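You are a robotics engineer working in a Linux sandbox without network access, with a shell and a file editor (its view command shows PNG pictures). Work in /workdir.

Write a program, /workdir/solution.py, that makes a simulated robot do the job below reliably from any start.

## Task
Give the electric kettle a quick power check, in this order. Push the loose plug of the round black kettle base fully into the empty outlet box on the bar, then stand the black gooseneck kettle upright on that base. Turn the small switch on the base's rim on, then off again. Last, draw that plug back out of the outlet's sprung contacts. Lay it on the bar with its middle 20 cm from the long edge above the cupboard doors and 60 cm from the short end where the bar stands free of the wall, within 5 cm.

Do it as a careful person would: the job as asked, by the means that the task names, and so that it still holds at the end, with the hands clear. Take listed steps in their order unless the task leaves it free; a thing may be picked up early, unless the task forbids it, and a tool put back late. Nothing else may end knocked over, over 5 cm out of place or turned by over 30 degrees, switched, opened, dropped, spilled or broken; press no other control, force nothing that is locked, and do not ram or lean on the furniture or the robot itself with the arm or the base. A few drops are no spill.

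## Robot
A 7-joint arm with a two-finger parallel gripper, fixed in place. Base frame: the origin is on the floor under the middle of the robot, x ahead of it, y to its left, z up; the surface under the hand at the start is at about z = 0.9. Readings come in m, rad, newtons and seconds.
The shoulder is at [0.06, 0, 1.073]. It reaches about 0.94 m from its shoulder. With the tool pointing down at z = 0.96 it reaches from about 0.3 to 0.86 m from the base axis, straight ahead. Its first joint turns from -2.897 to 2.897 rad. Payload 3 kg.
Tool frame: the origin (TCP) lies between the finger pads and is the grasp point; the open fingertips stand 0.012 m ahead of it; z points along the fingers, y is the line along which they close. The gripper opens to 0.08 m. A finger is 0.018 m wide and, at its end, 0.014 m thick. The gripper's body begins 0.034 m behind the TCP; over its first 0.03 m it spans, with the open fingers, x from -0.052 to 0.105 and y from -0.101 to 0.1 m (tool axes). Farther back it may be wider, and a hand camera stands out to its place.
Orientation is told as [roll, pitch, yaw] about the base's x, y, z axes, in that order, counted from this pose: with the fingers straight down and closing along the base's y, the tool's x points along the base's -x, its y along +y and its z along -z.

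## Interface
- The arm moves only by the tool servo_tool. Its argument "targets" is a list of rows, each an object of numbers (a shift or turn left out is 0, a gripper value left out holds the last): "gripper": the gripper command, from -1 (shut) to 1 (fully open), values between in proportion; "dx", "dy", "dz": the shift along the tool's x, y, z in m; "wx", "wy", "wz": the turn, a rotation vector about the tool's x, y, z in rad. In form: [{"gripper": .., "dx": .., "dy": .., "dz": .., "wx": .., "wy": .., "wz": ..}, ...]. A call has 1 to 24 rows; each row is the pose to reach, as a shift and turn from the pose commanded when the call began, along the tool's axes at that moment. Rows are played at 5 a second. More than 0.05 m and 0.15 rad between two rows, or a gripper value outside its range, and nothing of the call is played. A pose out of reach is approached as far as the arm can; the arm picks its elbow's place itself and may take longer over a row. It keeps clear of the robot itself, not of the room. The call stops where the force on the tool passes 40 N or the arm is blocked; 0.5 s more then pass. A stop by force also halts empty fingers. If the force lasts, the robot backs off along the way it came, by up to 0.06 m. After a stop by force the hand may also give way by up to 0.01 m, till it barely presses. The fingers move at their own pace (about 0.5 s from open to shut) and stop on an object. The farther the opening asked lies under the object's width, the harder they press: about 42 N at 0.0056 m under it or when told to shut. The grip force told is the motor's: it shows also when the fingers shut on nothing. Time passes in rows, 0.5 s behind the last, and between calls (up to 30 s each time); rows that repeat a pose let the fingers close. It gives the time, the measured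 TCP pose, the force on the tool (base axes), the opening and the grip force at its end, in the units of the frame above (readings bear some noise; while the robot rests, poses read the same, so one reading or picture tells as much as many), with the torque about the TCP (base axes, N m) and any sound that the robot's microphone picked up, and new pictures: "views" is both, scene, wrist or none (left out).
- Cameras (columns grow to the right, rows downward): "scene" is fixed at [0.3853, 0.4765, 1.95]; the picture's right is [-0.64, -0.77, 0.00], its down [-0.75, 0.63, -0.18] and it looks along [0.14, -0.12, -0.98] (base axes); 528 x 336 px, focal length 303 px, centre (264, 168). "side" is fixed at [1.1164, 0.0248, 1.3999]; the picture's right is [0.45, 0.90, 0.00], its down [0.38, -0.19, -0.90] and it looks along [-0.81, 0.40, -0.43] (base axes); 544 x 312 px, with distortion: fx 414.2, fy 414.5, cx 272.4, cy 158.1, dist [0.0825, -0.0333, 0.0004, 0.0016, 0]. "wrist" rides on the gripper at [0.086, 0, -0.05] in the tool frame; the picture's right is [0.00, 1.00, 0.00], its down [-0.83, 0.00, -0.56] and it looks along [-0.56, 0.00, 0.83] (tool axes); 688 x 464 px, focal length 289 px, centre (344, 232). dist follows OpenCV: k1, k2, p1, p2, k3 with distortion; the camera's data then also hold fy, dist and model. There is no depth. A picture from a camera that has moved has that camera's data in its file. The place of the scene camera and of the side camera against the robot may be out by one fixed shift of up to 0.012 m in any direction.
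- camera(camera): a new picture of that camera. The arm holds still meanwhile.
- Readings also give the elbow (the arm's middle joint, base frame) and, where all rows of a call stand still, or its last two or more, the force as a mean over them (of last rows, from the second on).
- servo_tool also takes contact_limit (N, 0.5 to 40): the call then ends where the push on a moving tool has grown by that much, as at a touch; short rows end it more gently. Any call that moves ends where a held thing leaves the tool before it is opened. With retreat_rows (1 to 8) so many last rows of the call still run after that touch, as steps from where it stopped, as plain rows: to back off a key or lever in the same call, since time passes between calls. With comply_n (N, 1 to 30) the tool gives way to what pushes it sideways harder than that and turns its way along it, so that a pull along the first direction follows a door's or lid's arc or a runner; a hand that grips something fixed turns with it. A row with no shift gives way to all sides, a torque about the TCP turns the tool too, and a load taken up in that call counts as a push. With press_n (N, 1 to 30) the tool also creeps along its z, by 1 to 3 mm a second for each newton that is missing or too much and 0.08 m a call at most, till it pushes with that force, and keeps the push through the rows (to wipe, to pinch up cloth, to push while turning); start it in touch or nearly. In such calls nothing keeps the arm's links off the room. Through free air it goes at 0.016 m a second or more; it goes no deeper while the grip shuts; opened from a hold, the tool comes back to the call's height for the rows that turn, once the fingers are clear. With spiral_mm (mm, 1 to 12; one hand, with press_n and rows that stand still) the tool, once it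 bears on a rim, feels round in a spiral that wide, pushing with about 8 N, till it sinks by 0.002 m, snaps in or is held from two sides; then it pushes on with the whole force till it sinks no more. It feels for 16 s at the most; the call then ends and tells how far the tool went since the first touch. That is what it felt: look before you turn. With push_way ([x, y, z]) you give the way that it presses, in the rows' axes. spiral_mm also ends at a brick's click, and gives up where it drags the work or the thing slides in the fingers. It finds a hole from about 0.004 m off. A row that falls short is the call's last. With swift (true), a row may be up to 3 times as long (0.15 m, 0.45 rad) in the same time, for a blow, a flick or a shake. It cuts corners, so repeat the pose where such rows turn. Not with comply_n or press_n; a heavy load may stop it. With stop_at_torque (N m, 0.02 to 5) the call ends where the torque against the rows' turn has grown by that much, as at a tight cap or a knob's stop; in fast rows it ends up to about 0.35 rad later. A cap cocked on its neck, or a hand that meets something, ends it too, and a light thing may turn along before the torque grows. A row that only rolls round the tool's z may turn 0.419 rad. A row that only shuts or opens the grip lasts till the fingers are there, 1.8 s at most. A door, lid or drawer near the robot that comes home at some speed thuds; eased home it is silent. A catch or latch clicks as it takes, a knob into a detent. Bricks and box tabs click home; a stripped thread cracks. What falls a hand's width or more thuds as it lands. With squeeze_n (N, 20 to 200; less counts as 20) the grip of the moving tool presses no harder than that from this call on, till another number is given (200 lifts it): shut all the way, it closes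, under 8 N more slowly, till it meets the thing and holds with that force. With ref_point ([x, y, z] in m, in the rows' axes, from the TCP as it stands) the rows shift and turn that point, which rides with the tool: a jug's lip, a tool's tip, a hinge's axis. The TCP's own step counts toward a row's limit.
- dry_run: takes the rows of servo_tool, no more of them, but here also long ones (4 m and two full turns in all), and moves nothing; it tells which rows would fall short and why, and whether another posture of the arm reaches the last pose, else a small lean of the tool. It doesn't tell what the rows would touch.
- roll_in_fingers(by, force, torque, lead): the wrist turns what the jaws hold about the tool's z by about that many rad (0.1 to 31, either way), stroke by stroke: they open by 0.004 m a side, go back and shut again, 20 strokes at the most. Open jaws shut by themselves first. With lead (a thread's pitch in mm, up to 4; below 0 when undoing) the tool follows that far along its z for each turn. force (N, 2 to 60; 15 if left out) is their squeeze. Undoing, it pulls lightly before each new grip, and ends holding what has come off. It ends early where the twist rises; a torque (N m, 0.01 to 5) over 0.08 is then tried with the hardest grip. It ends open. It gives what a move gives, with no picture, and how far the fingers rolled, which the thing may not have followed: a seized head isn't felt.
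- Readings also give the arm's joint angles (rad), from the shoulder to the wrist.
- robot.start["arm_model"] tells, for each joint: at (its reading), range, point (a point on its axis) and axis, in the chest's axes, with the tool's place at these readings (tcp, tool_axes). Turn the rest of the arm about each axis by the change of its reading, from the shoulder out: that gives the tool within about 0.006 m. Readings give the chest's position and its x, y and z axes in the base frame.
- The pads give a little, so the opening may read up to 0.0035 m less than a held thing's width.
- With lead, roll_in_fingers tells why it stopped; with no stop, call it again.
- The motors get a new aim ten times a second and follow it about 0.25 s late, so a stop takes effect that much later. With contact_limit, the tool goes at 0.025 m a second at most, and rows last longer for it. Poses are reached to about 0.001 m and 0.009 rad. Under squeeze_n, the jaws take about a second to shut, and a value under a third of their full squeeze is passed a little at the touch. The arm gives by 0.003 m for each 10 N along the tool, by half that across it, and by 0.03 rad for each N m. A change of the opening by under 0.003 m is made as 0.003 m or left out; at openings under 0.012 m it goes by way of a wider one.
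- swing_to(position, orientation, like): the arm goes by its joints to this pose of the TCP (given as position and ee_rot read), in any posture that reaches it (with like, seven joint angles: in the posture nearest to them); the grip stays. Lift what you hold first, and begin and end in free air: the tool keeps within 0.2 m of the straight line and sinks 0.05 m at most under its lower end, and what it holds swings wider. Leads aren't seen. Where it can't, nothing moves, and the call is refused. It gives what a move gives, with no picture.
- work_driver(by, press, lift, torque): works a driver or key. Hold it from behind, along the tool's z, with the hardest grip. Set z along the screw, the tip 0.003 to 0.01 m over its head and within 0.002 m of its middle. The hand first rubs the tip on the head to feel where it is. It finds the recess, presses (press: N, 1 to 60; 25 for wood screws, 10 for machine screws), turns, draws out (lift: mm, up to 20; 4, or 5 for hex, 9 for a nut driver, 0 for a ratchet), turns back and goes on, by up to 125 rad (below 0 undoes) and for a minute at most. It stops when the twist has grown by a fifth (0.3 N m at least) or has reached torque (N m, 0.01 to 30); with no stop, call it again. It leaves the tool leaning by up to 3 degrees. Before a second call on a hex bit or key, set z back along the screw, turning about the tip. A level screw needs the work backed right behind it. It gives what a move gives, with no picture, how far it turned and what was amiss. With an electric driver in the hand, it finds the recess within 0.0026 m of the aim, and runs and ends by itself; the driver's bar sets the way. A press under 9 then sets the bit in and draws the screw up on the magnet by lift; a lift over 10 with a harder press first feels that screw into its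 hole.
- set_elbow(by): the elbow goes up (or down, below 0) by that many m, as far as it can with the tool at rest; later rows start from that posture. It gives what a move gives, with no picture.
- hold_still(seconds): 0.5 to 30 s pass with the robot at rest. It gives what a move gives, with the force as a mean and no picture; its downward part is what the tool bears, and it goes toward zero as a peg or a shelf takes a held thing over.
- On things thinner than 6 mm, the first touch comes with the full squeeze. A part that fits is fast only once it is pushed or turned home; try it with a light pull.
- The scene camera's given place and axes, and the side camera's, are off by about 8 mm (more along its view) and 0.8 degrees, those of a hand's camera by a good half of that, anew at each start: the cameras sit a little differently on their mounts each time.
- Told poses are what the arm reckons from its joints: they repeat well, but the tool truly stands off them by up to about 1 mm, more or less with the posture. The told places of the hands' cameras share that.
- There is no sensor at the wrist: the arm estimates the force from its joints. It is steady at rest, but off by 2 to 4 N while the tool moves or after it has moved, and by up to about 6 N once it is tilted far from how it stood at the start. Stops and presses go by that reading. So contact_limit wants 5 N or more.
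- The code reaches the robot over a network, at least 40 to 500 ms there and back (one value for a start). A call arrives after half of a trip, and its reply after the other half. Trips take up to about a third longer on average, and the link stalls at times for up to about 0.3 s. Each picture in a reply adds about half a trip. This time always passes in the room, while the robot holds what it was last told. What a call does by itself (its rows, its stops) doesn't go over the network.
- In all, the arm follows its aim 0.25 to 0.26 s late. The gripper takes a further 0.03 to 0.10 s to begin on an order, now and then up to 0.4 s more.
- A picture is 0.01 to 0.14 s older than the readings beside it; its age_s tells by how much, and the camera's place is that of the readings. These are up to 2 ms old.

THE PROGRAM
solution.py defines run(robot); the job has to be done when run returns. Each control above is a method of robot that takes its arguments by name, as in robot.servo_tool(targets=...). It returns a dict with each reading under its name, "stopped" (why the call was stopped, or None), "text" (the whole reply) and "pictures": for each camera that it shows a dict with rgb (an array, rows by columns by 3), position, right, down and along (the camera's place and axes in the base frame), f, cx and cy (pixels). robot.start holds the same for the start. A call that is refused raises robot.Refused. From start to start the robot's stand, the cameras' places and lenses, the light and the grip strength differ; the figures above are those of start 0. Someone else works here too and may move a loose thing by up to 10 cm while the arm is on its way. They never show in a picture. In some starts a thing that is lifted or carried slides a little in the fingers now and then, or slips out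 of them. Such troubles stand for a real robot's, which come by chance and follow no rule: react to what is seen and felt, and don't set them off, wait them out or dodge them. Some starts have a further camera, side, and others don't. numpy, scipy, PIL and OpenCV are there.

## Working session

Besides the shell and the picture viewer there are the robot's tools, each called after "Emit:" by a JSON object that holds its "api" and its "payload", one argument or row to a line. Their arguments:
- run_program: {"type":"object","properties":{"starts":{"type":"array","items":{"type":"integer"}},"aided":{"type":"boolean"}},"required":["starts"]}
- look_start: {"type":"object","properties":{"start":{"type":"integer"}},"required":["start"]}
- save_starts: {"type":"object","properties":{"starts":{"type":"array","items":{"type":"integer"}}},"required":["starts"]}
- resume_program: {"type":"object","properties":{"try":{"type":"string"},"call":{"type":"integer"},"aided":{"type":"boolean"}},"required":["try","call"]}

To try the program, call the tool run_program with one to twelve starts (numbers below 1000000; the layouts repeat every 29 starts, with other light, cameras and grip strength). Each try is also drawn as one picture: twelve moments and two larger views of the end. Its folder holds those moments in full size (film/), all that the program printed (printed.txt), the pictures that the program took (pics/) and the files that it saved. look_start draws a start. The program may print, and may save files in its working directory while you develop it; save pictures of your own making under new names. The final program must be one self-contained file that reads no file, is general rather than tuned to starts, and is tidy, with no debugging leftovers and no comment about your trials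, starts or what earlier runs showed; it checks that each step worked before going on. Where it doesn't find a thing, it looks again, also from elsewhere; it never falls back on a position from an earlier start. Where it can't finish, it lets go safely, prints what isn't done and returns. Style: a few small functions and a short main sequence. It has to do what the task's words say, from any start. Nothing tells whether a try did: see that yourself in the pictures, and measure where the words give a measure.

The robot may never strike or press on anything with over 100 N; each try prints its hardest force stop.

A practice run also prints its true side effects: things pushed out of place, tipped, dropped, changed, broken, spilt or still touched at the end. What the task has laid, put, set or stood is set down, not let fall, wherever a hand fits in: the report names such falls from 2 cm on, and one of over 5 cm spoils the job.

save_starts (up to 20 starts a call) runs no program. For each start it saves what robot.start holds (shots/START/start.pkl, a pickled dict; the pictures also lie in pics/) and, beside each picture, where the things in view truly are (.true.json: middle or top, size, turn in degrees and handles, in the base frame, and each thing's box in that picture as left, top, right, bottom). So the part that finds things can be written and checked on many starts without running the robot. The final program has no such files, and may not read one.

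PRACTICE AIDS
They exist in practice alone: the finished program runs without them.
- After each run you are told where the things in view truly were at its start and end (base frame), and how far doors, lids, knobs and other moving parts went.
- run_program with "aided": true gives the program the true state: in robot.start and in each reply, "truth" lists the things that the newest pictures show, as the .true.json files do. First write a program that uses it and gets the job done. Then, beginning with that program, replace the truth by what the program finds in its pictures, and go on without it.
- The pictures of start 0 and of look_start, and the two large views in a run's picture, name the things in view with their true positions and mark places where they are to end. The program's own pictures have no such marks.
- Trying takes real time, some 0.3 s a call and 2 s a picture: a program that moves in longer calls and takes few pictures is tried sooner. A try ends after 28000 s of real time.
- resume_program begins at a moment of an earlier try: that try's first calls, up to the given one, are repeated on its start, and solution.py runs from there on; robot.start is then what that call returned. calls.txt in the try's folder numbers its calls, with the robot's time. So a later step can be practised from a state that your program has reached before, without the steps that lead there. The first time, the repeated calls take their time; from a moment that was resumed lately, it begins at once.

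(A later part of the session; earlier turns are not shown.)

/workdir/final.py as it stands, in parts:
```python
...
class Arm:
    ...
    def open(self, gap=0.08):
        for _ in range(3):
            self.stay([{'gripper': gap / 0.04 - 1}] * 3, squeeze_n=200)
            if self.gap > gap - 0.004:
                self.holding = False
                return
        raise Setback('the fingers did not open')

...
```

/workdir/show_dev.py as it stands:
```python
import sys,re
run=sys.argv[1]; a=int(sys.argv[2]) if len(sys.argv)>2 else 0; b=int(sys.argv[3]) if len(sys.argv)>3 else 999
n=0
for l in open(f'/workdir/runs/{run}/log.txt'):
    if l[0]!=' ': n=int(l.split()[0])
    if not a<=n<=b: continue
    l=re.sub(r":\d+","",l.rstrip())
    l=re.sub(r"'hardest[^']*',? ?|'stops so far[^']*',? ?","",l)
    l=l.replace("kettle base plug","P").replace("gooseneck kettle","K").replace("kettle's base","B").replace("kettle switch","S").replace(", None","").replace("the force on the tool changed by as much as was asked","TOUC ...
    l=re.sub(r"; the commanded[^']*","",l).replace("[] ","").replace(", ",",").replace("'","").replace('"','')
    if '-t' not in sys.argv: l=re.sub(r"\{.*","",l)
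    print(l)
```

```bash
cd /workdir; cat > sum_dev.py <<'EOF'
import sys,glob,re
for f in sorted(glob.glob(f'/workdir/runs/{sys.argv[1]}*/log.txt')):
    print(f.split('/')[-2])
    ih=[re.sub(r'\s+',' ',l).strip()[8:] for l in open(f) if l.startswith('   in_hand')]
    print('  ',' | '.join(ih))
    ev=[]
    for l in open(f):
        if l[0]==' ': continue
        m=re.search(r"F \[.*?\] [\d.]+ (\[.*\]) q",l); tag=re.sub(r':\d+','',l.split()[2])
        x=re.sub(r"'hardest[^']*',? ?|'stops so far[^']*',? ?","",m.group(1)).replace("the force on the tool changed by as much as was asked","TOUCH"); x=re.sub(r"; the commanded[^']*","",x).replace("'","").replace('stopped in row','')
        if x!='[]': ev.append(l.split()[0]+' '+tag.split('/')[1][:9]+x)
    print('  ',' '.join(ev))
EOF
python3 sum_dev.py 019; python3 show_dev.py 019_start12 18 36 | cut -c1-200; cp final.py solution.py
```

```text
019_start12
   plug [0.1 0. 1.9] [ 0.2 -0.4 -0.1] 0.99 | plug [ 0.1 -0. 1.4] [ 0.3 -0.4 -0.2] 1.0 | kettle [-0.3 2.8 -1.7] [ 1.3 0.9 -0.2] 0.79 | kettle [ 2.3 3.6 -2.3] [ 1.8 -0.3 -0.3] 0.79 | kettle [ 2.1 3.8 -2.1] [ 1.9 -0.2 -0.4] 0.8
   37 insert[heard: snap,  10: TOUCH] 66 set_kettl[ 7: TOUCH] 83 press_swi[heard: click] 90 lift_swit[heard: click] 102 pull_plug[heard: pop] 105 lay_plug[ 6: TOUCH]
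019_start14
   plug [ 0.6 -0.1 -0.6] [ 0.1 -0.2 -0.1] 0.97 | plug [ 0.9 -0.6 -1. ] [ 0.3 -1.1 -0.2] 1.0 | kettle [-0.3 0.4 -1.8] [ 1.7 1.6 -0. ] 0.76 | kettle [ 1.7 0.9 -2.8] [1.8 0.4 0. ] 0.81 | kettle [ 2.1 0.8 -2.7] [1.6 0.2 0.1] 0.83
   37 insert[heard: snap] 67 set_kettl[ 8: TOUCH] 84 press_swi[heard: click] 91 lift_swit[heard: click] 103 pull_plug[heard: pop] 106 lay_plug[ 7: TOUCH]
019_start15
   plug [ 1. -0.2 -0.6] [ 0.1 -0.3 -0. ] 0.98 | plug [ 1.7 -0.3 -0.4] [ 0.2 0.3 -0.1] 1.0 | kettle [ 0.3 -1.7 -0.6] [-0.3 1.9 0.2] 0.75 | kettle [ 1.8 -2.1 -1.4] [-0.4 1.3 0.4] 0.79 | kettle [ 2. -1.8 -1. ] [-0.3 1.2 0.4] 0.79
   37 insert[heard: snap,  10: TOUCH] 66 set_kettl[ 8: TOUCH] 83 press_swi[heard: click] 90 lift_swit[heard: click] 102 pull_plug[heard: pop] 105 lay_plug[ 7: TOUCH]
019_start16
   plug [0.4 0.1 1.1] [ 0.1 0.4 -0. ] 1.0 | plug [0.9 0.2 1.1] [ 0.1 -0.2 -0. ] 0.99 | kettle [ 0.9 -0.5 -1.5] [0.3 1.7 0.2] 0.7 | kettle [ 1.6 0.5 -2.3] [0.9 0.8 0.1] 0.67 | kettle [ 2.4 -0.2 -2.1] [0.4 0.6 0.2] 0.68
   37 insert[heard: snap] 67 set_kettl[ 9: TOUCH] 84 press_swi[heard: click] 91 lift_swit[heard: click] 103 pull_plug[heard: pop] 106 lay_plug[ 6: TOUCH]
019_start17
   plug [ 1.6 -0. 0.1] [ 0.1 -0.4 -0.1] 1.0 | plug [ 1.8 -0.1 -0.1] [ 0.2 0.4 -0.1] 1.0 | kettle [-1. -0.6 -1.6] [0.3 2.3 0.3] 0.76 | kettle [ 1.4 -1.1 -2.5] [-0. 0.8 0.3] 0.76 | kettle [ 1.4 -2.2 -2.5] [-0.6 1. 0.4] 0.8
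   37 insert[heard: snap] 67 set_kettl[ 9: TOUCH] 84 press_swi[heard: click] 91 lift_swit[heard: click] 103 pull_plug[heard: pop] 106 lay_plug[ 7: TOUCH]
019_start18
   plug [ 0.3 -0.1 0.2] [-0.1 1. 0.1] 1.0 | plug [ 1.1 -0.2 -0.6] [-0.1 -1. 0.1] 1.0 | kettle [-1.2 0.7 -2. ] [ 0.5 0.8 -0.1] 0.74 | kettle [ 0.7 1.3 -2.3] [ 0.9 -0.3 -0.2] 0.79 | kettle [ 0.8 1. -2.2] [ 0.7 -0.2 -0.1] 0.79
   37 insert[heard: snap] 67 set_kettl[ 8: TOUCH] 84 press_swi[heard: click] 91 lift_swit[heard: click] 103 pull_plug[heard: pop] 106 lay_plug[ 7: TOUCH]
18 49.6 plug_in/take_plug/locate [0.531,0.28,1.1603] [0.005,-0.051,0.005] F [0.8,-1.8,-1.0] 0.0799 q [0.81,-0.08,-0.26,1.94,-0.04,1.23,0.56]
19 50.5 plug_in/take_plug/locate [0.531,0.2801,1.1603] [0.005,-0.051,0.007] F [0.7,-1.8,-1.0] 0.0799 q [0.81,-0.08,-0.26,1.94,-0.04,1.23,0.56] 
20 52.9 plug_in/take_plug/locate [0.5685,0.1944,1.1596] [0.0,-0.045,0.808] F [0.3,1.2,-1.2] 0.0799 q [0.74,-0.09,-0.37,1.94,-0.01,1.24,-0.43]
21 53.8 plug_in/take_plug/locate [0.5683,0.1947,1.1597] [0.0,-0.045,0.807] F [0.2,1.1,-1.1] 0.0799 q [0.74,-0.09,-0.36,1.94,-0.01,1.24,-0.43] 
22 57.6 plug_in/take_plug/open [0.5683,0.1947,1.1597] [0.0,-0.045,0.807] F [0.2,1.0,-1.1] 0.0639 q [0.74,-0.09,-0.36,1.94,-0.01,1.24,-0.43]
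23 59.7 plug_in/take_plug/swing [0.6497,0.2307,1.1702] [0.005,-0.174,1.574] F [-0.8,-0.1,-1.3] 0.0639 q [0.07,0.2,0.28,1.58,0.12,1.31,-1.25]
24 62.0 plug_in/take_plug/grasp [0.6502,0.2413,1.0061] [-0.007,-0.522,1.58] F [-1.1,1.2,0.1] 0.0639 q [-0.03,0.29,0.34,1.94,0.55,0.84,-1.64]
25 62.9 plug_in/take_plug/grasp [0.6502,0.2414,1.0062] [-0.007,-0.522,1.58] F [-1.0,1.3,0.1] 0.0639 q [-0.03,0.29,0.34,1.94,0.55,0.84,-1.64] 
26 67.3 plug_in/take_plug/grasp [0.6503,0.2812,0.9358] [-0.002,-0.517,1.56] F [-2.1,-1.6,0.6] 0.0639 q [0.04,0.44,0.36,1.94,0.55,0.67,-1.62]
27 68.2 plug_in/take_plug/grasp [0.6503,0.2811,0.936] [-0.002,-0.517,1.56] F [-2.2,-1.6,0.6] 0.0639 q [0.04,0.44,0.36,1.94,0.55,0.67,-1.62] 
28 69.9 plug_in/take_plug/grasp [0.6503,0.2811,0.936] [-0.002,-0.517,1.56] F [-2.2,-1.6,0.5] 0.036 q [0.04,0.44,0.36,1.94,0.55,0.67,-1.62]
29 71.4 plug_in/take_plug/move [0.6499,0.2813,0.9605] [-0.002,-0.515,1.56] F [-1.4,1.0,-1.9] 0.036 q [0.04,0.39,0.36,1.93,0.54,0.72,-1.6]
30 73.9 plug_in/carry_plug/move [0.6734,0.3103,0.9763] [0.002,0.005,2.346] F [-1.0,-0.1,-1.0] 0.036 q [0.26,0.53,0.25,1.59,-0.15,1.04,-1.79]
31 76.8 plug_in/carry_plug/move [0.6954,0.3413,0.9619] [-0.008,1.042,3.13] F [0.2,-1.1,-2.4] 0.036 q [0.7,0.49,-0.22,1.84,-1.87,0.4,-0.88]
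32 77.7 plug_in/insert/view [0.6954,0.3412,0.9619] [-0.008,1.042,3.13] F [0.2,-1.0,-2.5] 0.036 q [0.7,0.49,-0.22,1.84,-1.87,0.4,-0.88] 
   in_hand plug [0.1 0.  1.9] [ 0.2 -0.4 -0.1] 0.99
33 80.4 plug_in/insert/move [0.7209,0.3401,0.9616] [-0.002,1.046,-3.14] F [-1.6,-0.5,-4.5] 0.036 q [0.66,0.55,-0.22,1.75,-1.85,0.36,-0.92]
34 81.3 plug_in/insert/view [0.7208,0.3401,0.9614] [-0.002,1.046,-3.14] F [-1.6,-0.5,-4.4] 0.036 q [0.67,0.55,-0.22,1.75,-1.85,0.36,-0.92] 
   in_hand plug [ 0.1 -0.   1.4] [ 0.3 -0.4 -0.2] 1.0
35 83.2 plug_in/insert/move [0.7241,0.3394,0.9609] [-0.002,1.046,-3.14] F [-2.6,0.8,-2.0] 0.036 q [0.66,0.56,-0.22,1.74,-1.85,0.35,-0.92]
36 85.1 plug_in/insert/try_move [0.7322,0.34,0.9615] [0.007,1.035,-3.133] F [-0.5,0.3,-2.5] 0.036 q [0.68,0.58,-0.25,1.71,-1.8,0.33,-0.97]
```

View /workdir/runs/019_start15/film.png

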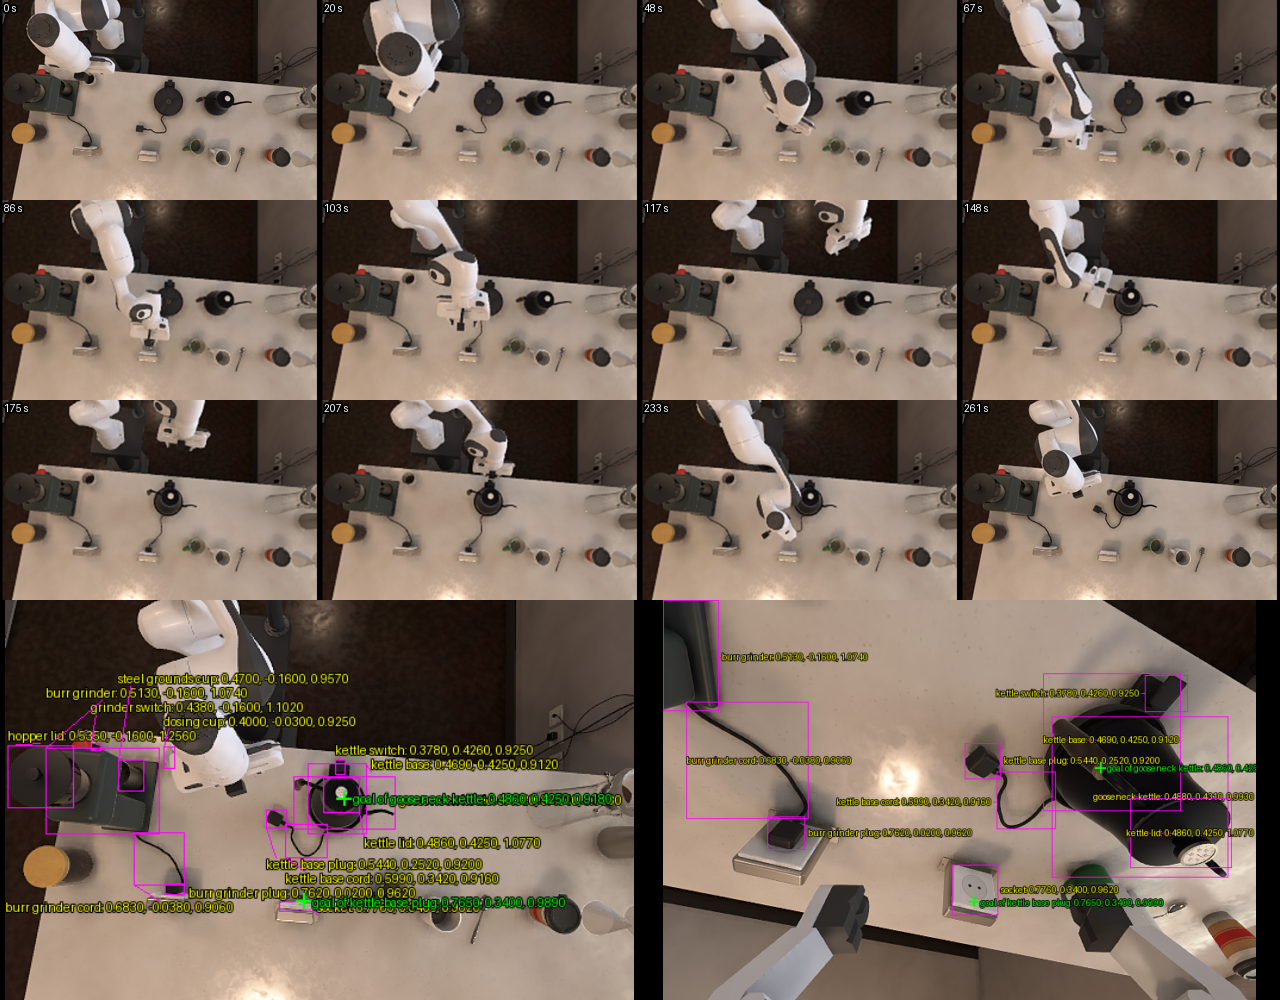

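Emit:
{"api": "run_program", "payload": {
  "starts": [101,102,103,104,105,106,107,108,109,110,111,112]
}}

```text
start 101: the program ran to its end; ended at 247 s after 118 calls; force stops 0; side effects: none; picture: runs/020_start101/film.png
truly, at the start (base frame, m): kettle base plug middle [0.6, 0.28, 0.921], turned 180.0 degrees; socket middle [0.726, 0.34, 0.962], turned -90.0 degrees; gooseneck kettle middle [0.42, 0.707, 0.975], turned 90.0 degrees; kettle's base top [0.435, 0.425, 0.918], turned 90.0 degrees; kettle switch middle [0.327, 0.425, 0.925], turned to -0.0 degrees (shut 0.0, open 14.0); kettle base cord middle [0.585, 0.384, 0.928]; hopper lid middle [0.485, -0.16, 1.256], turned 90.0 degrees; kettle base middle [0.417, 0.425, 0.912], turned 90.0 degrees
truly, at the end (base frame, m): kettle base plug middle [0.49, 0.254, 0.92], turned 157.0 degrees; socket middle [0.726, 0.34, 0.962], turned -90.0 degrees; gooseneck kettle middle [0.438, 0.431, 0.993], turned 79.0 degrees; kettle's base top [0.437, 0.424, 0.918], turned 90.0 degrees; kettle switch middle [0.329, 0.425, 0.925], turned to -0.0 degrees (shut 0.0, open 14.0); kettle lid middle [0.436, 0.424, 1.077], turned 79.0 degrees; kettle base cord middle [0.548, 0.343, 0.916]; kettle base middle [0.419, 0.424, 0.912], turned 90.0 degrees; hopper lid middle [0.485, -0.16, 1.256], turned 90.0 degrees; dosing cup middle [0.35, -0.03, 0.925], turned 90.0 degrees; grinder switch middle [0.388, -0.16, 1.102], turned to 0.0 degrees (shut 0.0, open 60.0); burr grinder middle [0.463, -0.16, 1.074], turned 90.0 degrees; burr grinder plug middle [0.712, 0.02, 0.962], turned -90.0 degrees; burr grinder cord middle [0.633, -0.038, 0.906]
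truly, parts that move: kettle switch turns from 0 (shut) to 14 (open) degrees: -0 at the start, -0 to 14 on the way, -0 at the end; grinder switch turns from 0 (shut) to 60 (open) degrees: 0 at the start, 0 to 0 on the way, 0 at the end; dial turns from 0 (shut) to 355 (open) degrees: 0 at the start, 0 to 0 on the way, 0 at the end; cup cupboard door turns from 0 (shut) to 108 (open) degrees: 0 at the start, 0 to 0 on the way, 0 at the end
The power check is done.

start 102: the program ran to its end; ended at 260 s after 119 calls; force stops 0; side effects: none; picture: runs/020_start102/film.png
truly, at the start (base frame, m): kettle base plug middle [0.65, 0.28, 0.921], turned 180.0 degrees; socket middle [0.776, 0.34, 0.962], turned -90.0 degrees; gooseneck kettle middle [0.47, 0.707, 0.975], turned 90.0 degrees; kettle's base top [0.485, 0.425, 0.918], turned 90.0 degrees; kettle switch middle [0.377, 0.425, 0.925], turned to -0.0 degrees (shut 0.0, open 14.0); hopper lid middle [0.535, -0.16, 1.256], turned 90.0 degrees; dosing cup middle [0.4, -0.03, 0.925], turned 90.0 degrees; burr grinder middle [0.513, -0.16, 1.074], turned 90.0 degrees; kettle base middle [0.467, 0.425, 0.912], turned 90.0 degrees; kettle base cord middle [0.635, 0.384, 0.928]
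truly, at the end (base frame, m): kettle base plug middle [0.547, 0.256, 0.92], turned 158.0 degrees; socket middle [0.776, 0.34, 0.962], turned -90.0 degrees; gooseneck kettle middle [0.488, 0.43, 0.993], turned 79.0 degrees; kettle's base top [0.487, 0.425, 0.918], turned 89.0 degrees; kettle switch middle [0.379, 0.426, 0.925], turned to -0.0 degrees (shut 0.0, open 14.0); kettle lid middle [0.487, 0.424, 1.077], turned 79.0 degrees; kettle base cord middle [0.602, 0.345, 0.917]; kettle base middle [0.469, 0.425, 0.912], turned 89.0 degrees; hopper lid middle [0.535, -0.16, 1.256], turned 90.0 degrees; dosing cup middle [0.4, -0.03, 0.925], turned 90.0 degrees; burr grinder middle [0.513, -0.16, 1.074], turned 90.0 degrees; burr grinder plug middle [0.762, 0.02, 0.962], turned -90.0 degrees; burr grinder cord middle [0.683, -0.038, 0.906]
truly, parts that move: kettle switch turns from 0 (shut) to 14 (open) degrees: -0 at the start, -0 to 14 on the way, -0 at the end; grinder switch turns from 0 (shut) to 60 (open) degrees: 0 at the start, 0 to 0 on the way, 0 at the end; dial turns from 0 (shut) to 355 (open) degrees: 0 at the start, 0 to 0 on the way, 0 at the end; cup cupboard door turns from 0 (shut) to 108 (open) degrees: 0 at the start, 0 to 0 on the way, 0 at the end
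The power check is done.

start 103: the program ran to its end; ended at 238 s after 118 calls; force stops 0; side effects: none; picture: runs/020_start103/film.png
truly, at the start (base frame, m): kettle base plug middle [0.6, 0.33, 0.921], turned 180.0 degrees; socket middle [0.726, 0.39, 0.962], turned -90.0 degrees; gooseneck kettle middle [0.42, 0.757, 0.975], turned 90.0 degrees; kettle's base top [0.435, 0.475, 0.918], turned 90.0 degrees; kettle switch middle [0.327, 0.475, 0.925], turned to -0.0 degrees (shut 0.0, open 14.0)
truly, at the end (base frame, m): kettle base plug middle [0.492, 0.304, 0.92], turned 157.0 degrees; socket middle [0.726, 0.39, 0.962], turned -90.0 degrees; gooseneck kettle middle [0.437, 0.481, 0.993], turned 83.0 degrees; kettle's base top [0.437, 0.474, 0.918], turned 90.0 degrees; kettle switch middle [0.329, 0.475, 0.925], turned to -0.0 degrees (shut 0.0, open 14.0); kettle lid middle [0.436, 0.475, 1.077], turned 83.0 degrees; kettle base cord middle [0.549, 0.393, 0.916]; hopper lid middle [0.485, -0.11, 1.256], turned 90.0 degrees; kettle base middle [0.419, 0.474, 0.912], turned 90.0 degrees; dosing cup middle [0.35, 0.02, 0.925], turned 90.0 degrees; grinder switch middle [0.388, -0.11, 1.102], turned to 0.0 degrees (shut 0.0, open 60.0); burr grinder middle [0.463, -0.11, 1.074], turned 90.0 degrees; burr grinder plug middle [0.712, 0.07, 0.962], turned -90.0 degrees; burr grinder cord middle [0.633, 0.012, 0.906]; steel grounds cup middle [0.42, -0.11, 0.957], turned 90.0 degrees
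truly, parts that move: kettle switch turns from 0 (shut) to 14 (open) degrees: -0 at the start, -0 to 14 on the way, -0 at the end; grinder switch turns from 0 (shut) to 60 (open) degrees: 0 at the start, 0 to 0 on the way, 0 at the end; dial turns from 0 (shut) to 355 (open) degrees: 0 at the start, 0 to 0 on the way, 0 at the end; cup cupboard door turns from 0 (shut) to 108 (open) degrees: 0 at the start, 0 to 0 on the way, 0 at the end
The power check is done.

start 104: the program ran to its end; ended at 290 s after 118 calls; force stops 0; side effects: none; picture: runs/020_start104/film.png
truly, at the start (base frame, m): kettle base plug middle [0.6, 0.28, 0.921], turned 180.0 degrees; socket middle [0.726, 0.34, 0.962], turned -90.0 degrees; gooseneck kettle middle [0.42, 0.707, 0.975], turned 90.0 degrees; kettle's base top [0.435, 0.425, 0.918], turned 90.0 degrees; kettle switch middle [0.327, 0.425, 0.925], turned to -0.0 degrees (shut 0.0, open 14.0); hopper lid middle [0.485, -0.16, 1.256], turned 90.0 degrees; dosing cup middle [0.35, -0.03, 0.925], turned 90.0 degrees; burr grinder middle [0.463, -0.16, 1.074], turned 90.0 degrees; kettle base middle [0.417, 0.425, 0.912], turned 90.0 degrees; steel grounds cup middle [0.42, -0.16, 0.957], turned 90.0 degrees; kettle base cord middle [0.585, 0.384, 0.928]; burr grinder plug middle [0.712, 0.02, 0.962], turned -90.0 degrees
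truly, at the end (base frame, m): kettle base plug middle [0.496, 0.254, 0.919], turned 157.0 degrees; socket middle [0.726, 0.34, 0.962], turned -90.0 degrees; gooseneck kettle middle [0.438, 0.431, 0.993], turned 79.0 degrees; kettle's base top [0.436, 0.425, 0.918], turned 90.0 degrees; kettle switch middle [0.328, 0.426, 0.925], turned to -0.0 degrees (shut 0.0, open 14.0); kettle lid middle [0.436, 0.424, 1.077], turned 79.0 degrees; kettle base cord middle [0.551, 0.345, 0.917]; kettle base middle [0.418, 0.425, 0.912], turned 90.0 degrees; hopper lid middle [0.485, -0.16, 1.256], turned 90.0 degrees; dosing cup middle [0.35, -0.03, 0.925], turned 90.0 degrees; burr grinder plug middle [0.712, 0.02, 0.962], turned -90.0 degrees; burr grinder middle [0.463, -0.16, 1.074], turned 90.0 degrees; burr grinder cord middle [0.633, -0.038, 0.906]; steel grounds cup middle [0.42, -0.16, 0.957], turned 90.0 degrees
truly, parts that move: kettle switch turns from 0 (shut) to 14 (open) degrees: -0 at the start, -0 to 14 on the way, -0 at the end; grinder switch turns from 0 (shut) to 60 (open) degrees: 0 at the start, 0 to 0 on the way, 0 at the end; dial turns from 0 (shut) to 355 (open) degrees: 0 at the start, 0 to 0 on the way, 0 at the end; cup cupboard door turns from 0 (shut) to 108 (open) degrees: 0 at the start, 0 to 0 on the way, 0 at the end
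The power check is done.

start 105: the program ran to its end; ended at 280 s after 119 calls; force stops 0; side effects: none; picture: runs/020_start105/film.png
truly, at the start (base frame, m): kettle base plug middle [0.6, 0.33, 0.921], turned 180.0 degrees; socket middle [0.726, 0.39, 0.962], turned -90.0 degrees; gooseneck kettle middle [0.42, 0.757, 0.975], turned 90.0 degrees; kettle's base top [0.435, 0.475, 0.918], turned 90.0 degrees; kettle switch middle [0.327, 0.475, 0.925], turned to -0.0 degrees (shut 0.0, open 14.0); hopper lid middle [0.485, -0.11, 1.256], turned 90.0 degrees; grinder switch middle [0.388, -0.11, 1.102], turned to 0.0 degrees (shut 0.0, open 60.0); burr grinder middle [0.463, -0.11, 1.074], turned 90.0 degrees; dosing cup middle [0.35, 0.02, 0.925], turned 90.0 degrees; steel grounds cup middle [0.42, -0.11, 0.957], turned 90.0 degrees
truly, at the end (base frame, m): kettle base plug middle [0.491, 0.304, 0.92], turned 157.0 degrees; socket middle [0.726, 0.39, 0.962], turned -90.0 degrees; gooseneck kettle middle [0.437, 0.479, 0.993], turned 83.0 degrees; kettle's base top [0.437, 0.474, 0.918], turned 90.0 degrees; kettle switch middle [0.329, 0.475, 0.925], turned to -0.0 degrees (shut 0.0, open 14.0); kettle lid middle [0.437, 0.472, 1.077], turned 83.0 degrees; kettle base cord middle [0.549, 0.393, 0.916]; hopper lid middle [0.485, -0.11, 1.256], turned 90.0 degrees; kettle base middle [0.419, 0.474, 0.912], turned 90.0 degrees; dosing cup middle [0.35, 0.02, 0.925], turned 90.0 degrees; grinder switch middle [0.388, -0.11, 1.102], turned to 0.0 degrees (shut 0.0, open 60.0); burr grinder middle [0.463, -0.11, 1.074], turned 90.0 degrees; burr grinder plug middle [0.712, 0.07, 0.962], turned -90.0 degrees; burr grinder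 cord middle [0.633, 0.012, 0.906]; steel grounds cup middle [0.42, -0.11, 0.957], turned 90.0 degrees
truly, parts that move: kettle switch turns from 0 (shut) to 14 (open) degrees: -0 at the start, -0 to 14 on the way, -0 at the end; grinder switch turns from 0 (shut) to 60 (open) degrees: 0 at the start, 0 to 0 on the way, 0 at the end; dial turns from 0 (shut) to 355 (open) degrees: 0 at the start, 0 to 0 on the way, 0 at the end; cup cupboard door turns from 0 (shut) to 108 (open) degrees: 0 at the start, 0 to 0 on the way, 0 at the end
The power check is done.

start 106: the program ran to its end; ended at 249 s after 119 calls; force stops 0; side effects: none; picture: runs/020_start106/film.png
truly, at the start (base frame, m): kettle base plug middle [0.6, 0.28, 0.921], turned 180.0 degrees; socket middle [0.726, 0.34, 0.962], turned -90.0 degrees; gooseneck kettle middle [0.42, 0.707, 0.975], turned 90.0 degrees; kettle's base top [0.435, 0.425, 0.918], turned 90.0 degrees; kettle switch middle [0.327, 0.425, 0.925], turned to -0.0 degrees (shut 0.0, open 14.0); kettle lid middle [0.42, 0.7, 1.059], turned 90.0 degrees; kettle base middle [0.417, 0.425, 0.912], turned 90.0 degrees
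truly, at the end (base frame, m): kettle base plug middle [0.492, 0.252, 0.92], turned 158.0 degrees; socket middle [0.726, 0.34, 0.962], turned -90.0 degrees; gooseneck kettle middle [0.439, 0.431, 0.993], turned 78.0 degrees; kettle's base top [0.438, 0.424, 0.918], turned 89.0 degrees; kettle switch middle [0.33, 0.426, 0.925], turned to -0.0 degrees (shut 0.0, open 14.0); kettle lid middle [0.437, 0.424, 1.077], turned 78.0 degrees; kettle base cord middle [0.549, 0.341, 0.916]; kettle base middle [0.42, 0.425, 0.912], turned 89.0 degrees; hopper lid middle [0.485, -0.16, 1.256], turned 90.0 degrees; dosing cup middle [0.35, -0.03, 0.925], turned 90.0 degrees; grinder switch middle [0.388, -0.16, 1.102], turned to 0.0 degrees (shut 0.0, open 60.0); burr grinder middle [0.463, -0.16, 1.074], turned 90.0 degrees; burr grinder plug middle [0.712, 0.02, 0.962], turned -90.0 degrees; burr grinder cord middle [0.633, -0.038, 0.906]; steel grounds cup middle [0.42, -0.16, 0.957], turned 90.0 degrees
truly, parts that move: kettle switch turns from 0 (shut) to 14 (open) degrees: -0 at the start, -0 to 14 on the way, -0 at the end; grinder switch turns from 0 (shut) to 60 (open) degrees: 0 at the start, 0 to 0 on the way, 0 at the end; dial turns from 0 (shut) to 355 (open) degrees: 0 at the start, 0 to 0 on the way, 0 at the end; cup cupboard door turns from 0 (shut) to 108 (open) degrees: 0 at the start, 0 to 0 on the way, 0 at the end
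The power check is done.

start 107: the program ran to its end; ended at 262 s after 119 calls; force stops 0; side effects: none; picture: runs/020_start107/film.png
truly, at the start (base frame, m): kettle base plug middle [0.6, 0.33, 0.921], turned 180.0 degrees; socket middle [0.726, 0.39, 0.962], turned -90.0 degrees; gooseneck kettle middle [0.42, 0.757, 0.975], turned 90.0 degrees; kettle's base top [0.435, 0.475, 0.918], turned 90.0 degrees; kettle switch middle [0.327, 0.475, 0.925], turned to -0.0 degrees (shut 0.0, open 14.0); kettle base middle [0.417, 0.475, 0.912], turned 90.0 degrees
truly, at the end (base frame, m): kettle base plug middle [0.497, 0.304, 0.92], turned 158.0 degrees; socket middle [0.726, 0.39, 0.962], turned -90.0 degrees; gooseneck kettle middle [0.438, 0.48, 0.993], turned 81.0 degrees; kettle's base top [0.436, 0.475, 0.918], turned 89.0 degrees; kettle switch middle [0.328, 0.476, 0.925], turned to -0.0 degrees (shut 0.0, open 14.0); kettle lid middle [0.437, 0.473, 1.077], turned 81.0 degrees; kettle base cord middle [0.551, 0.394, 0.916]; hopper lid middle [0.485, -0.11, 1.256], turned 90.0 degrees; kettle base middle [0.419, 0.475, 0.912], turned 89.0 degrees; dosing cup middle [0.35, 0.02, 0.925], turned 90.0 degrees; grinder switch middle [0.388, -0.11, 1.102], turned to 0.0 degrees (shut 0.0, open 60.0); burr grinder plug middle [0.712, 0.07, 0.962], turned -90.0 degrees; burr grinder middle [0.463, -0.11, 1.074], turned 90.0 degrees; burr grinder cord middle [0.633, 0.012, 0.906]; steel grounds cup middle [0.42, -0.11, 0.957], turned 90.0 degrees
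truly, parts that move: kettle switch turns from 0 (shut) to 14 (open) degrees: -0 at the start, -0 to 14 on the way, -0 at the end; grinder switch turns from 0 (shut) to 60 (open) degrees: 0 at the start, 0 to 0 on the way, 0 at the end; dial turns from 0 (shut) to 355 (open) degrees: 0 at the start, 0 to 0 on the way, 0 at the end; cup cupboard door turns from 0 (shut) to 108 (open) degrees: 0 at the start, 0 to 0 on the way, 0 at the end
The power check is done.

start 108: the program ran to its end; ended at 236 s after 118 calls; force stops 0; side effects: none; picture: runs/020_start108/film.png
truly, at the start (base frame, m): kettle base plug middle [0.6, 0.28, 0.921], turned 180.0 degrees; socket middle [0.726, 0.34, 0.962], turned -90.0 degrees; gooseneck kettle middle [0.42, 0.707, 0.975], turned 90.0 degrees; kettle's base top [0.435, 0.425, 0.918], turned 90.0 degrees; kettle switch middle [0.327, 0.425, 0.925], turned to -0.0 degrees (shut 0.0, open 14.0); kettle base middle [0.417, 0.425, 0.912], turned 90.0 degrees; kettle base cord middle [0.585, 0.384, 0.928]; kettle lid middle [0.42, 0.7, 1.059], turned 90.0 degrees
truly, at the end (base frame, m): kettle base plug middle [0.491, 0.254, 0.92], turned 157.0 degrees; socket middle [0.726, 0.34, 0.962], turned -90.0 degrees; gooseneck kettle middle [0.439, 0.431, 0.993], turned 80.0 degrees; kettle's base top [0.437, 0.424, 0.918], turned 89.0 degrees; kettle switch middle [0.329, 0.425, 0.925], turned to -0.0 degrees (shut 0.0, open 14.0); kettle lid middle [0.438, 0.425, 1.077], turned 80.0 degrees; kettle base cord middle [0.548, 0.343, 0.916]; kettle base middle [0.419, 0.424, 0.912], turned 89.0 degrees; hopper lid middle [0.485, -0.16, 1.256], turned 90.0 degrees; dosing cup middle [0.35,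 -0.03, 0.925], turned 90.0 degrees; burr grinder middle [0.463, -0.16, 1.074], turned 90.0 degrees; burr grinder plug middle [0.712, 0.02, 0.962], turned -90.0 degrees; burr grinder cord middle [0.633, -0.038, 0.906]; steel grounds cup middle [0.42, -0.16, 0.957], turned 90.0 degrees
truly, parts that move: kettle switch turns from 0 (shut) to 14 (open) degrees: -0 at the start, -0 to 14 on the way, -0 at the end; grinder switch turns from 0 (shut) to 60 (open) degrees: 0 at the start, 0 to 0 on the way, 0 at the end; dial turns from 0 (shut) to 355 (open) degrees: 0 at the start, 0 to 0 on the way, 0 at the end; cup cupboard door turns from 0 (shut) to 108 (open) degrees: 0 at the start, 0 to 0 on the way, 0 at the end
The power check is done.

start 109: the program ran to its end; ended at 235 s after 119 calls; force stops 0; side effects: none; picture: runs/020_start109/film.png
truly, at the start (base frame, m): kettle base plug middle [0.6, 0.28, 0.921], turned 180.0 degrees; socket middle [0.726, 0.34, 0.962], turned -90.0 degrees; gooseneck kettle middle [0.42, 0.707, 0.975], turned 90.0 degrees; kettle's base top [0.435, 0.425, 0.918], turned 90.0 degrees; kettle switch middle [0.327, 0.425, 0.925], turned to -0.0 degrees (shut 0.0, open 14.0); hopper lid middle [0.485, -0.16, 1.256], turned 90.0 degrees; burr grinder middle [0.463, -0.16, 1.074], turned 90.0 degrees; dosing cup middle [0.35, -0.03, 0.925], turned 90.0 degrees; burr grinder plug middle [0.712, 0.02, 0.962], turned -90.0 degrees; kettle base cord middle [0.585, 0.384, 0.928]; burr grinder cord middle [0.633, -0.038, 0.906]; steel grounds cup middle [0.42, -0.16, 0.957], turned 90.0 degrees
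truly, at the end (base frame, m): kettle base plug middle [0.49, 0.255, 0.921], turned 156.0 degrees; socket middle [0.726, 0.34, 0.962], turned -90.0 degrees; gooseneck kettle middle [0.437, 0.43, 0.993], turned 79.0 degrees; kettle's base top [0.437, 0.424, 0.918], turned 89.0 degrees; kettle switch middle [0.329, 0.426, 0.925], turned to -0.0 degrees (shut 0.0, open 14.0); kettle lid middle [0.436, 0.423, 1.077], turned 79.0 degrees; kettle base cord middle [0.548, 0.343, 0.918]; kettle base middle [0.42, 0.425, 0.912], turned 89.0 degrees; hopper lid middle [0.485, -0.16, 1.256], turned 90.0 degrees; dosing cup middle [0.35, -0.03, 0.925], turned 90.0 degrees; grinder switch middle [0.388, -0.16, 1.102], turned to 0.0 degrees (shut 0.0, open 60.0); burr grinder middle [0.463, -0.16, 1.074], turned 90.0 degrees; burr grinder plug middle [0.712, 0.02, 0.962], turned -90.0 degrees; burr grinder cord middle [0.633, -0.038, 0.906]
truly, parts that move: kettle switch turns from 0 (shut) to 14 (open) degrees: -0 at the start, -0 to 14 on the way, -0 at the end; grinder switch turns from 0 (shut) to 60 (open) degrees: 0 at the start, 0 to 0 on the way, 0 at the end; dial turns from 0 (shut) to 355 (open) degrees: 0 at the start, 0 to 0 on the way, 0 at the end; cup cupboard door turns from 0 (shut) to 108 (open) degrees: 0 at the start, 0 to 0 on the way, 0 at the end
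The power check is done.

start 110: the program ran to its end; ended at 249 s after 119 calls; force stops 0; side effects: none; picture: runs/020_start110/film.png
truly, at the start (base frame, m): kettle base plug middle [0.6, 0.28, 0.921], turned 180.0 degrees; socket middle [0.726, 0.34, 0.962], turned -90.0 degrees; gooseneck kettle middle [0.42, 0.707, 0.975], turned 90.0 degrees; kettle's base top [0.435, 0.425, 0.918], turned 90.0 degrees; kettle switch middle [0.327, 0.425, 0.925], turned to -0.0 degrees (shut 0.0, open 14.0)
truly, at the end (base frame, m): kettle base plug middle [0.492, 0.257, 0.92], turned 157.0 degrees; socket middle [0.726, 0.34, 0.962], turned -90.0 degrees; gooseneck kettle middle [0.438, 0.43, 0.993], turned 77.0 degrees; kettle's base top [0.436, 0.425, 0.918], turned 89.0 degrees; kettle switch middle [0.328, 0.426, 0.925], turned to -0.0 degrees (shut 0.0, open 14.0); kettle lid middle [0.436, 0.423, 1.077], turned 77.0 degrees; kettle base cord middle [0.549, 0.345, 0.916]; kettle base middle [0.419, 0.425, 0.912], turned 89.0 degrees; hopper lid middle [0.485, -0.16, 1.256], turned 90.0 degrees; dosing cup middle [0.35, -0.03, 0.925], turned 90.0 degrees; grinder switch middle [0.388, -0.16, 1.102], turned to 0.0 degrees (shut 0.0, open 60.0); burr grinder plug middle [0.712, 0.02, 0.962], turned -90.0 degrees; burr grinder middle [0.463, -0.16, 1.074], turned 90.0 degrees; burr grinder cord middle [0.633, -0.038, 0.906]; steel grounds cup middle [0.42, -0.16, 0.957], turned 90.0 degrees
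truly, parts that move: kettle switch turns from 0 (shut) to 14 (open) degrees: -0 at the start, -0 to 14 on the way, -0 at the end; grinder switch turns from 0 (shut) to 60 (open) degrees: 0 at the start, 0 to 0 on the way, 0 at the end; dial turns from 0 (shut) to 355 (open) degrees: 0 at the start, 0 to 0 on the way, 0 at the end; cup cupboard door turns from 0 (shut) to 108 (open) degrees: 0 at the start, 0 to 0 on the way, 0 at the end
The power check is done.

start 111: the program ran to its end; ended at 236 s after 118 calls; force stops 0; side effects: none; picture: runs/020_start111/film.png
truly, at the start (base frame, m): kettle base plug middle [0.6, 0.28, 0.921], turned 180.0 degrees; socket middle [0.726, 0.34, 0.962], turned -90.0 degrees; gooseneck kettle middle [0.42, 0.707, 0.975], turned 90.0 degrees; kettle's base top [0.435, 0.425, 0.918], turned 90.0 degrees; kettle switch middle [0.327, 0.425, 0.925], turned to -0.0 degrees (shut 0.0, open 14.0); kettle lid middle [0.42, 0.7, 1.059], turned 90.0 degrees; kettle base middle [0.417, 0.425, 0.912], turned 90.0 degrees
truly, at the end (base frame, m): kettle base plug middle [0.491, 0.253, 0.92], turned 157.0 degrees; socket middle [0.726, 0.34, 0.962], turned -90.0 degrees; gooseneck kettle middle [0.437, 0.43, 0.993], turned 78.0 degrees; kettle's base top [0.436, 0.424, 0.918], turned 89.0 degrees; kettle switch middle [0.328, 0.425, 0.925], turned to -0.0 degrees (shut 0.0, open 14.0); kettle lid middle [0.436, 0.424, 1.077], turned 78.0 degrees; kettle base cord middle [0.548, 0.342, 0.916]; kettle base middle [0.419, 0.425, 0.912], turned 89.0 degrees; hopper lid middle [0.485, -0.16, 1.256], turned 90.0 degrees; dosing cup middle [0.35, -0.03, 0.925], turned 90.0 degrees; grinder switch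 middle [0.388, -0.16, 1.102], turned to 0.0 degrees (shut 0.0, open 60.0); burr grinder middle [0.463, -0.16, 1.074], turned 90.0 degrees; burr grinder plug middle [0.712, 0.02, 0.962], turned -90.0 degrees; burr grinder cord middle [0.633, -0.038, 0.906]; steel grounds cup middle [0.42, -0.16, 0.957], turned 90.0 degrees
truly, parts that move: kettle switch turns from 0 (shut) to 14 (open) degrees: -0 at the start, -0 to 14 on the way, -0 at the end; grinder switch turns from 0 (shut) to 60 (open) degrees: 0 at the start, 0 to 0 on the way, 0 at the end; dial turns from 0 (shut) to 355 (open) degrees: 0 at the start, 0 to 0 on the way, 0 at the end; cup cupboard door turns from 0 (shut) to 108 (open) degrees: 0 at the start, 0 to 0 on the way, 0 at the end
The power check is done.

start 112: the program ran to its end; ended at 290 s after 118 calls; force stops 0; side effects: none; picture: runs/020_start112/film.png
truly, at the start (base frame, m): kettle base plug middle [0.6, 0.28, 0.921], turned 180.0 degrees; socket middle [0.726, 0.34, 0.962], turned -90.0 degrees; gooseneck kettle middle [0.42, 0.707, 0.975], turned 90.0 degrees; kettle's base top [0.435, 0.425, 0.918], turned 90.0 degrees; kettle switch middle [0.327, 0.425, 0.925], turned to -0.0 degrees (shut 0.0, open 14.0)
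truly, at the end (base frame, m): kettle base plug middle [0.491, 0.253, 0.92], turned 157.0 degrees; socket middle [0.726, 0.34, 0.962], turned -90.0 degrees; gooseneck kettle middle [0.438, 0.431, 0.993], turned 80.0 degrees; kettle's base top [0.437, 0.424, 0.918], turned 89.0 degrees; kettle switch middle [0.329, 0.425, 0.925], turned to -0.0 degrees (shut 0.0, open 14.0); kettle lid middle [0.437, 0.425, 1.077], turned 80.0 degrees; kettle base cord middle [0.548, 0.342, 0.916]; kettle base middle [0.419, 0.424, 0.912], turned 89.0 degrees; hopper lid middle [0.485, -0.16, 1.256], turned 90.0 degrees; grinder switch middle [0.388, -0.16, 1.102], turned to 0.0 degrees (shut 0.0, open 60.0); burr grinder plug middle [0.712, 0.02, 0.962], turned -90.0 degrees; burr grinder middle [0.463, -0.16, 1.074], turned 90.0 degrees; burr grinder cord middle [0.633, -0.038, 0.906]
truly, parts that move: kettle switch turns from 0 (shut) to 14 (open) degrees: -0 at the start, -0 to 14 on the way, -0 at the end; grinder switch turns from 0 (shut) to 60 (open) degrees: 0 at the start, 0 to 0 on the way, 0 at the end; dial turns from 0 (shut) to 355 (open) degrees: 0 at the start, 0 to 0 on the way, 0 at the end; cup cupboard door turns from 0 (shut) to 108 (open) degrees: 0 at the start, 0 to 0 on the way, 0 at the end
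The power check is done.
```

```bash
cd /workdir; cp final.py good1_dev.py; cat final.py shim_dev.py > solution.py
```

```text
(no output)
```

Emit:
{"api": "run_program", "payload": {
  "starts": [8,10],
  "aided": true
}}

```text
start 8: the program ran to its end; ended at 234 s after 118 calls; force stops 0; side effects: none; picture: runs/021_start8/film.png
truly, at the start (base frame, m): kettle base plug middle [0.6, 0.281, 0.921], turned 180.0 degrees; socket middle [0.726, 0.34, 0.962], turned -90.0 degrees; gooseneck kettle middle [0.42, 0.707, 0.975], turned 90.0 degrees; kettle's base top [0.435, 0.425, 0.918], turned 90.0 degrees; kettle switch middle [0.327, 0.425, 0.925], turned to -0.0 degrees (shut 0.0, open 14.0); grinder switch middle [0.388, -0.16, 1.102], turned to 0.0 degrees (shut 0.0, open 60.0); burr grinder middle [0.463, -0.16, 1.074], turned 90.0 degrees; steel grounds cup middle [0.42, -0.16, 0.957], turned 90.0 degrees; dosing cup middle [0.35, -0.03, 0.925], turned 90.0 degrees; dial middle [0.35, -0.29, 0.948], turned to 0.0 degrees (shut 0.0, open 355.0); burr grinder cord middle [0.633, -0.038, 0.906]; burr grinder plug middle [0.712, 0.02, 0.962], turned -90.0 degrees; kitchen timer middle [0.35, -0.29, 0.917], turned -100.0 degrees; lid middle [0.67, -0.275, 1.017], turned -90.0 degrees; bean jar middle [0.67, -0.275, 0.957], turned -90.0 degrees
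truly, at the end (base frame, m): kettle base plug middle [0.492, 0.254, 0.92], turned 157.0 degrees; socket middle [0.726, 0.34, 0.962], turned -90.0 degrees; gooseneck kettle middle [0.437, 0.432, 0.993], turned 79.0 degrees; kettle's base top [0.436, 0.425, 0.918], turned 89.0 degrees; kettle switch middle [0.328, 0.426, 0.925], turned to -0.0 degrees (shut 0.0, open 14.0); kettle lid middle [0.436, 0.425, 1.077], turned 79.0 degrees; kettle base cord middle [0.549, 0.344, 0.916]; kettle base middle [0.419, 0.425, 0.912], turned 89.0 degrees; dosing cup middle [0.35, -0.03, 0.925], turned 90.0 degrees; grinder switch middle [0.388, -0.16, 1.102], turned to 0.0 degrees (shut 0.0, open 60.0); burr grinder middle [0.463, -0.16, 1.074], turned 90.0 degrees; burr grinder plug middle [0.712, 0.02, 0.962], turned -90.0 degrees; burr grinder cord middle [0.633, -0.038, 0.906]; steel grounds cup middle [0.42, -0.16, 0.957], turned 90.0 degrees
truly, parts that move: kettle switch turns from 0 (shut) to 14 (open) degrees: -0 at the start, -0 to 14 on the way, -0 at the end; grinder switch turns from 0 (shut) to 60 (open) degrees: 0 at the start, 0 to 0 on the way, 0 at the end; dial turns from 0 (shut) to 355 (open) degrees: 0 at the start, 0 to 0 on the way, 0 at the end; cup cupboard door turns from 0 (shut) to 108 (open) degrees: 0 at the start, 0 to 0 on the way, 0 at the end
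The power check is done.

start 10: the program ran to its end; ended at 239 s after 119 calls; force stops 0; side effects: none; picture: runs/021_start10/film.png
truly, at the start (base frame, m): kettle base plug middle [0.6, 0.33, 0.921], turned 180.0 degrees; socket middle [0.726, 0.39, 0.962], turned -90.0 degrees; gooseneck kettle middle [0.42, 0.757, 0.975], turned 90.0 degrees; kettle's base top [0.435, 0.475, 0.918], turned 90.0 degrees; kettle switch middle [0.327, 0.475, 0.925], turned to -0.0 degrees (shut 0.0, open 14.0); hopper lid middle [0.485, -0.11, 1.256], turned 90.0 degrees; grinder switch middle [0.388, -0.11, 1.102], turned to 0.0 degrees (shut 0.0, open 60.0); dosing cup middle [0.35, 0.02, 0.925], turned 90.0 degrees; burr grinder middle [0.463, -0.11, 1.074], turned 90.0 degrees; steel grounds cup middle [0.42, -0.11, 0.957], turned 90.0 degrees; kettle base middle [0.417, 0.475, 0.912], turned 90.0 degrees; burr grinder plug middle [0.712, 0.07, 0.962], turned -90.0 degrees; kettle base cord middle [0.585, 0.434, 0.928]; burr grinder cord middle [0.633, 0.012, 0.906]
truly, at the end (base frame, m): kettle base plug middle [0.496, 0.304, 0.92], turned 158.0 degrees; socket middle [0.726, 0.39, 0.962], turned -90.0 degrees; gooseneck kettle middle [0.438, 0.48, 0.993], turned 82.0 degrees; kettle's base top [0.437, 0.474, 0.918], turned 89.0 degrees; kettle switch middle [0.329, 0.476, 0.925], turned to -0.0 degrees (shut 0.0, open 14.0); kettle lid middle [0.437, 0.473, 1.077], turned 82.0 degrees; kettle base cord middle [0.551, 0.394, 0.916]; hopper lid middle [0.485, -0.11, 1.256], turned 90.0 degrees; kettle base middle [0.419, 0.475, 0.912], turned 89.0 degrees; dosing cup middle [0.35, 0.02, 0.925], turned 90.0 degrees; grinder switch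 middle [0.388, -0.11, 1.102], turned to 0.0 degrees (shut 0.0, open 60.0); burr grinder plug middle [0.712, 0.07, 0.962], turned -90.0 degrees; burr grinder middle [0.463, -0.11, 1.074], turned 90.0 degrees; burr grinder cord middle [0.633, 0.012, 0.906]; steel grounds cup middle [0.42, -0.11, 0.957], turned 90.0 degrees
truly, parts that move: kettle switch turns from 0 (shut) to 14 (open) degrees: -0 at the start, -0 to 14 on the way, -0 at the end; grinder switch turns from 0 (shut) to 60 (open) degrees: 0 at the start, 0 to 0 on the way, 0 at the end; dial turns from 0 (shut) to 355 (open) degrees: 0 at the start, 0 to 0 on the way, 0 at the end; cup cupboard door turns from 0 (shut) to 108 (open) degrees: 0 at the start, 0 to 0 on the way, 0 at the end
The power check is done.
```

```bash
cd /workdir; cp final.py solution.py; python3 sum_dev.py 021
```

```text
021_start10
   plug [-0.8 -0.1 -0.4] [ 0.1 0.6 -0.1] 1.0 | plug [-0.3 -0.1 -1.2] [ 0.2 -1.5 -0.1] 1.0 | kettle [ 0.3 -2.8 -1.9] [-0.6 2. 0.2] 0.67 | kettle [ 0. -1.7 -3. ] [0.1 0.9 0.2] 0.63 | kettle [ 1.4 -2.4 -2.8] [-0.2 0.8 0.3] 0.69
   37 insert[heard: snap] 67 set_kettl[ 8: TOUCH] 84 press_swi[heard: click] 91 lift_swit[heard: click] 103 pull_plug[heard: pop] 106 lay_plug[ 7: TOUCH]
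021_start8
   plug [-0.1 0.1 0.9] [ 0.1 0.7 -0.1] 1.0 | plug [0.5 0.2 0.3] [ 0.2 -0.9 -0.1] 1.0 | kettle [-0.3 -2.5 -1. ] [-1.1 0.9 0.2] 0.71 | kettle [ 0.9 -2. -2.1] [-0.9 -0.4 0.2] 0.72 | kettle [ 0.6 -1.9 -2.2] [-0.9 -0.3 0.2] 0.75
   37 insert[heard: snap,  10: TOUCH] 66 set_kettl[ 8: TOUCH] 83 press_swi[heard: click] 90 lift_swit[heard: click] 102 pull_plug[heard: pop] 105 lay_plug[ 7: TOUCH]
```

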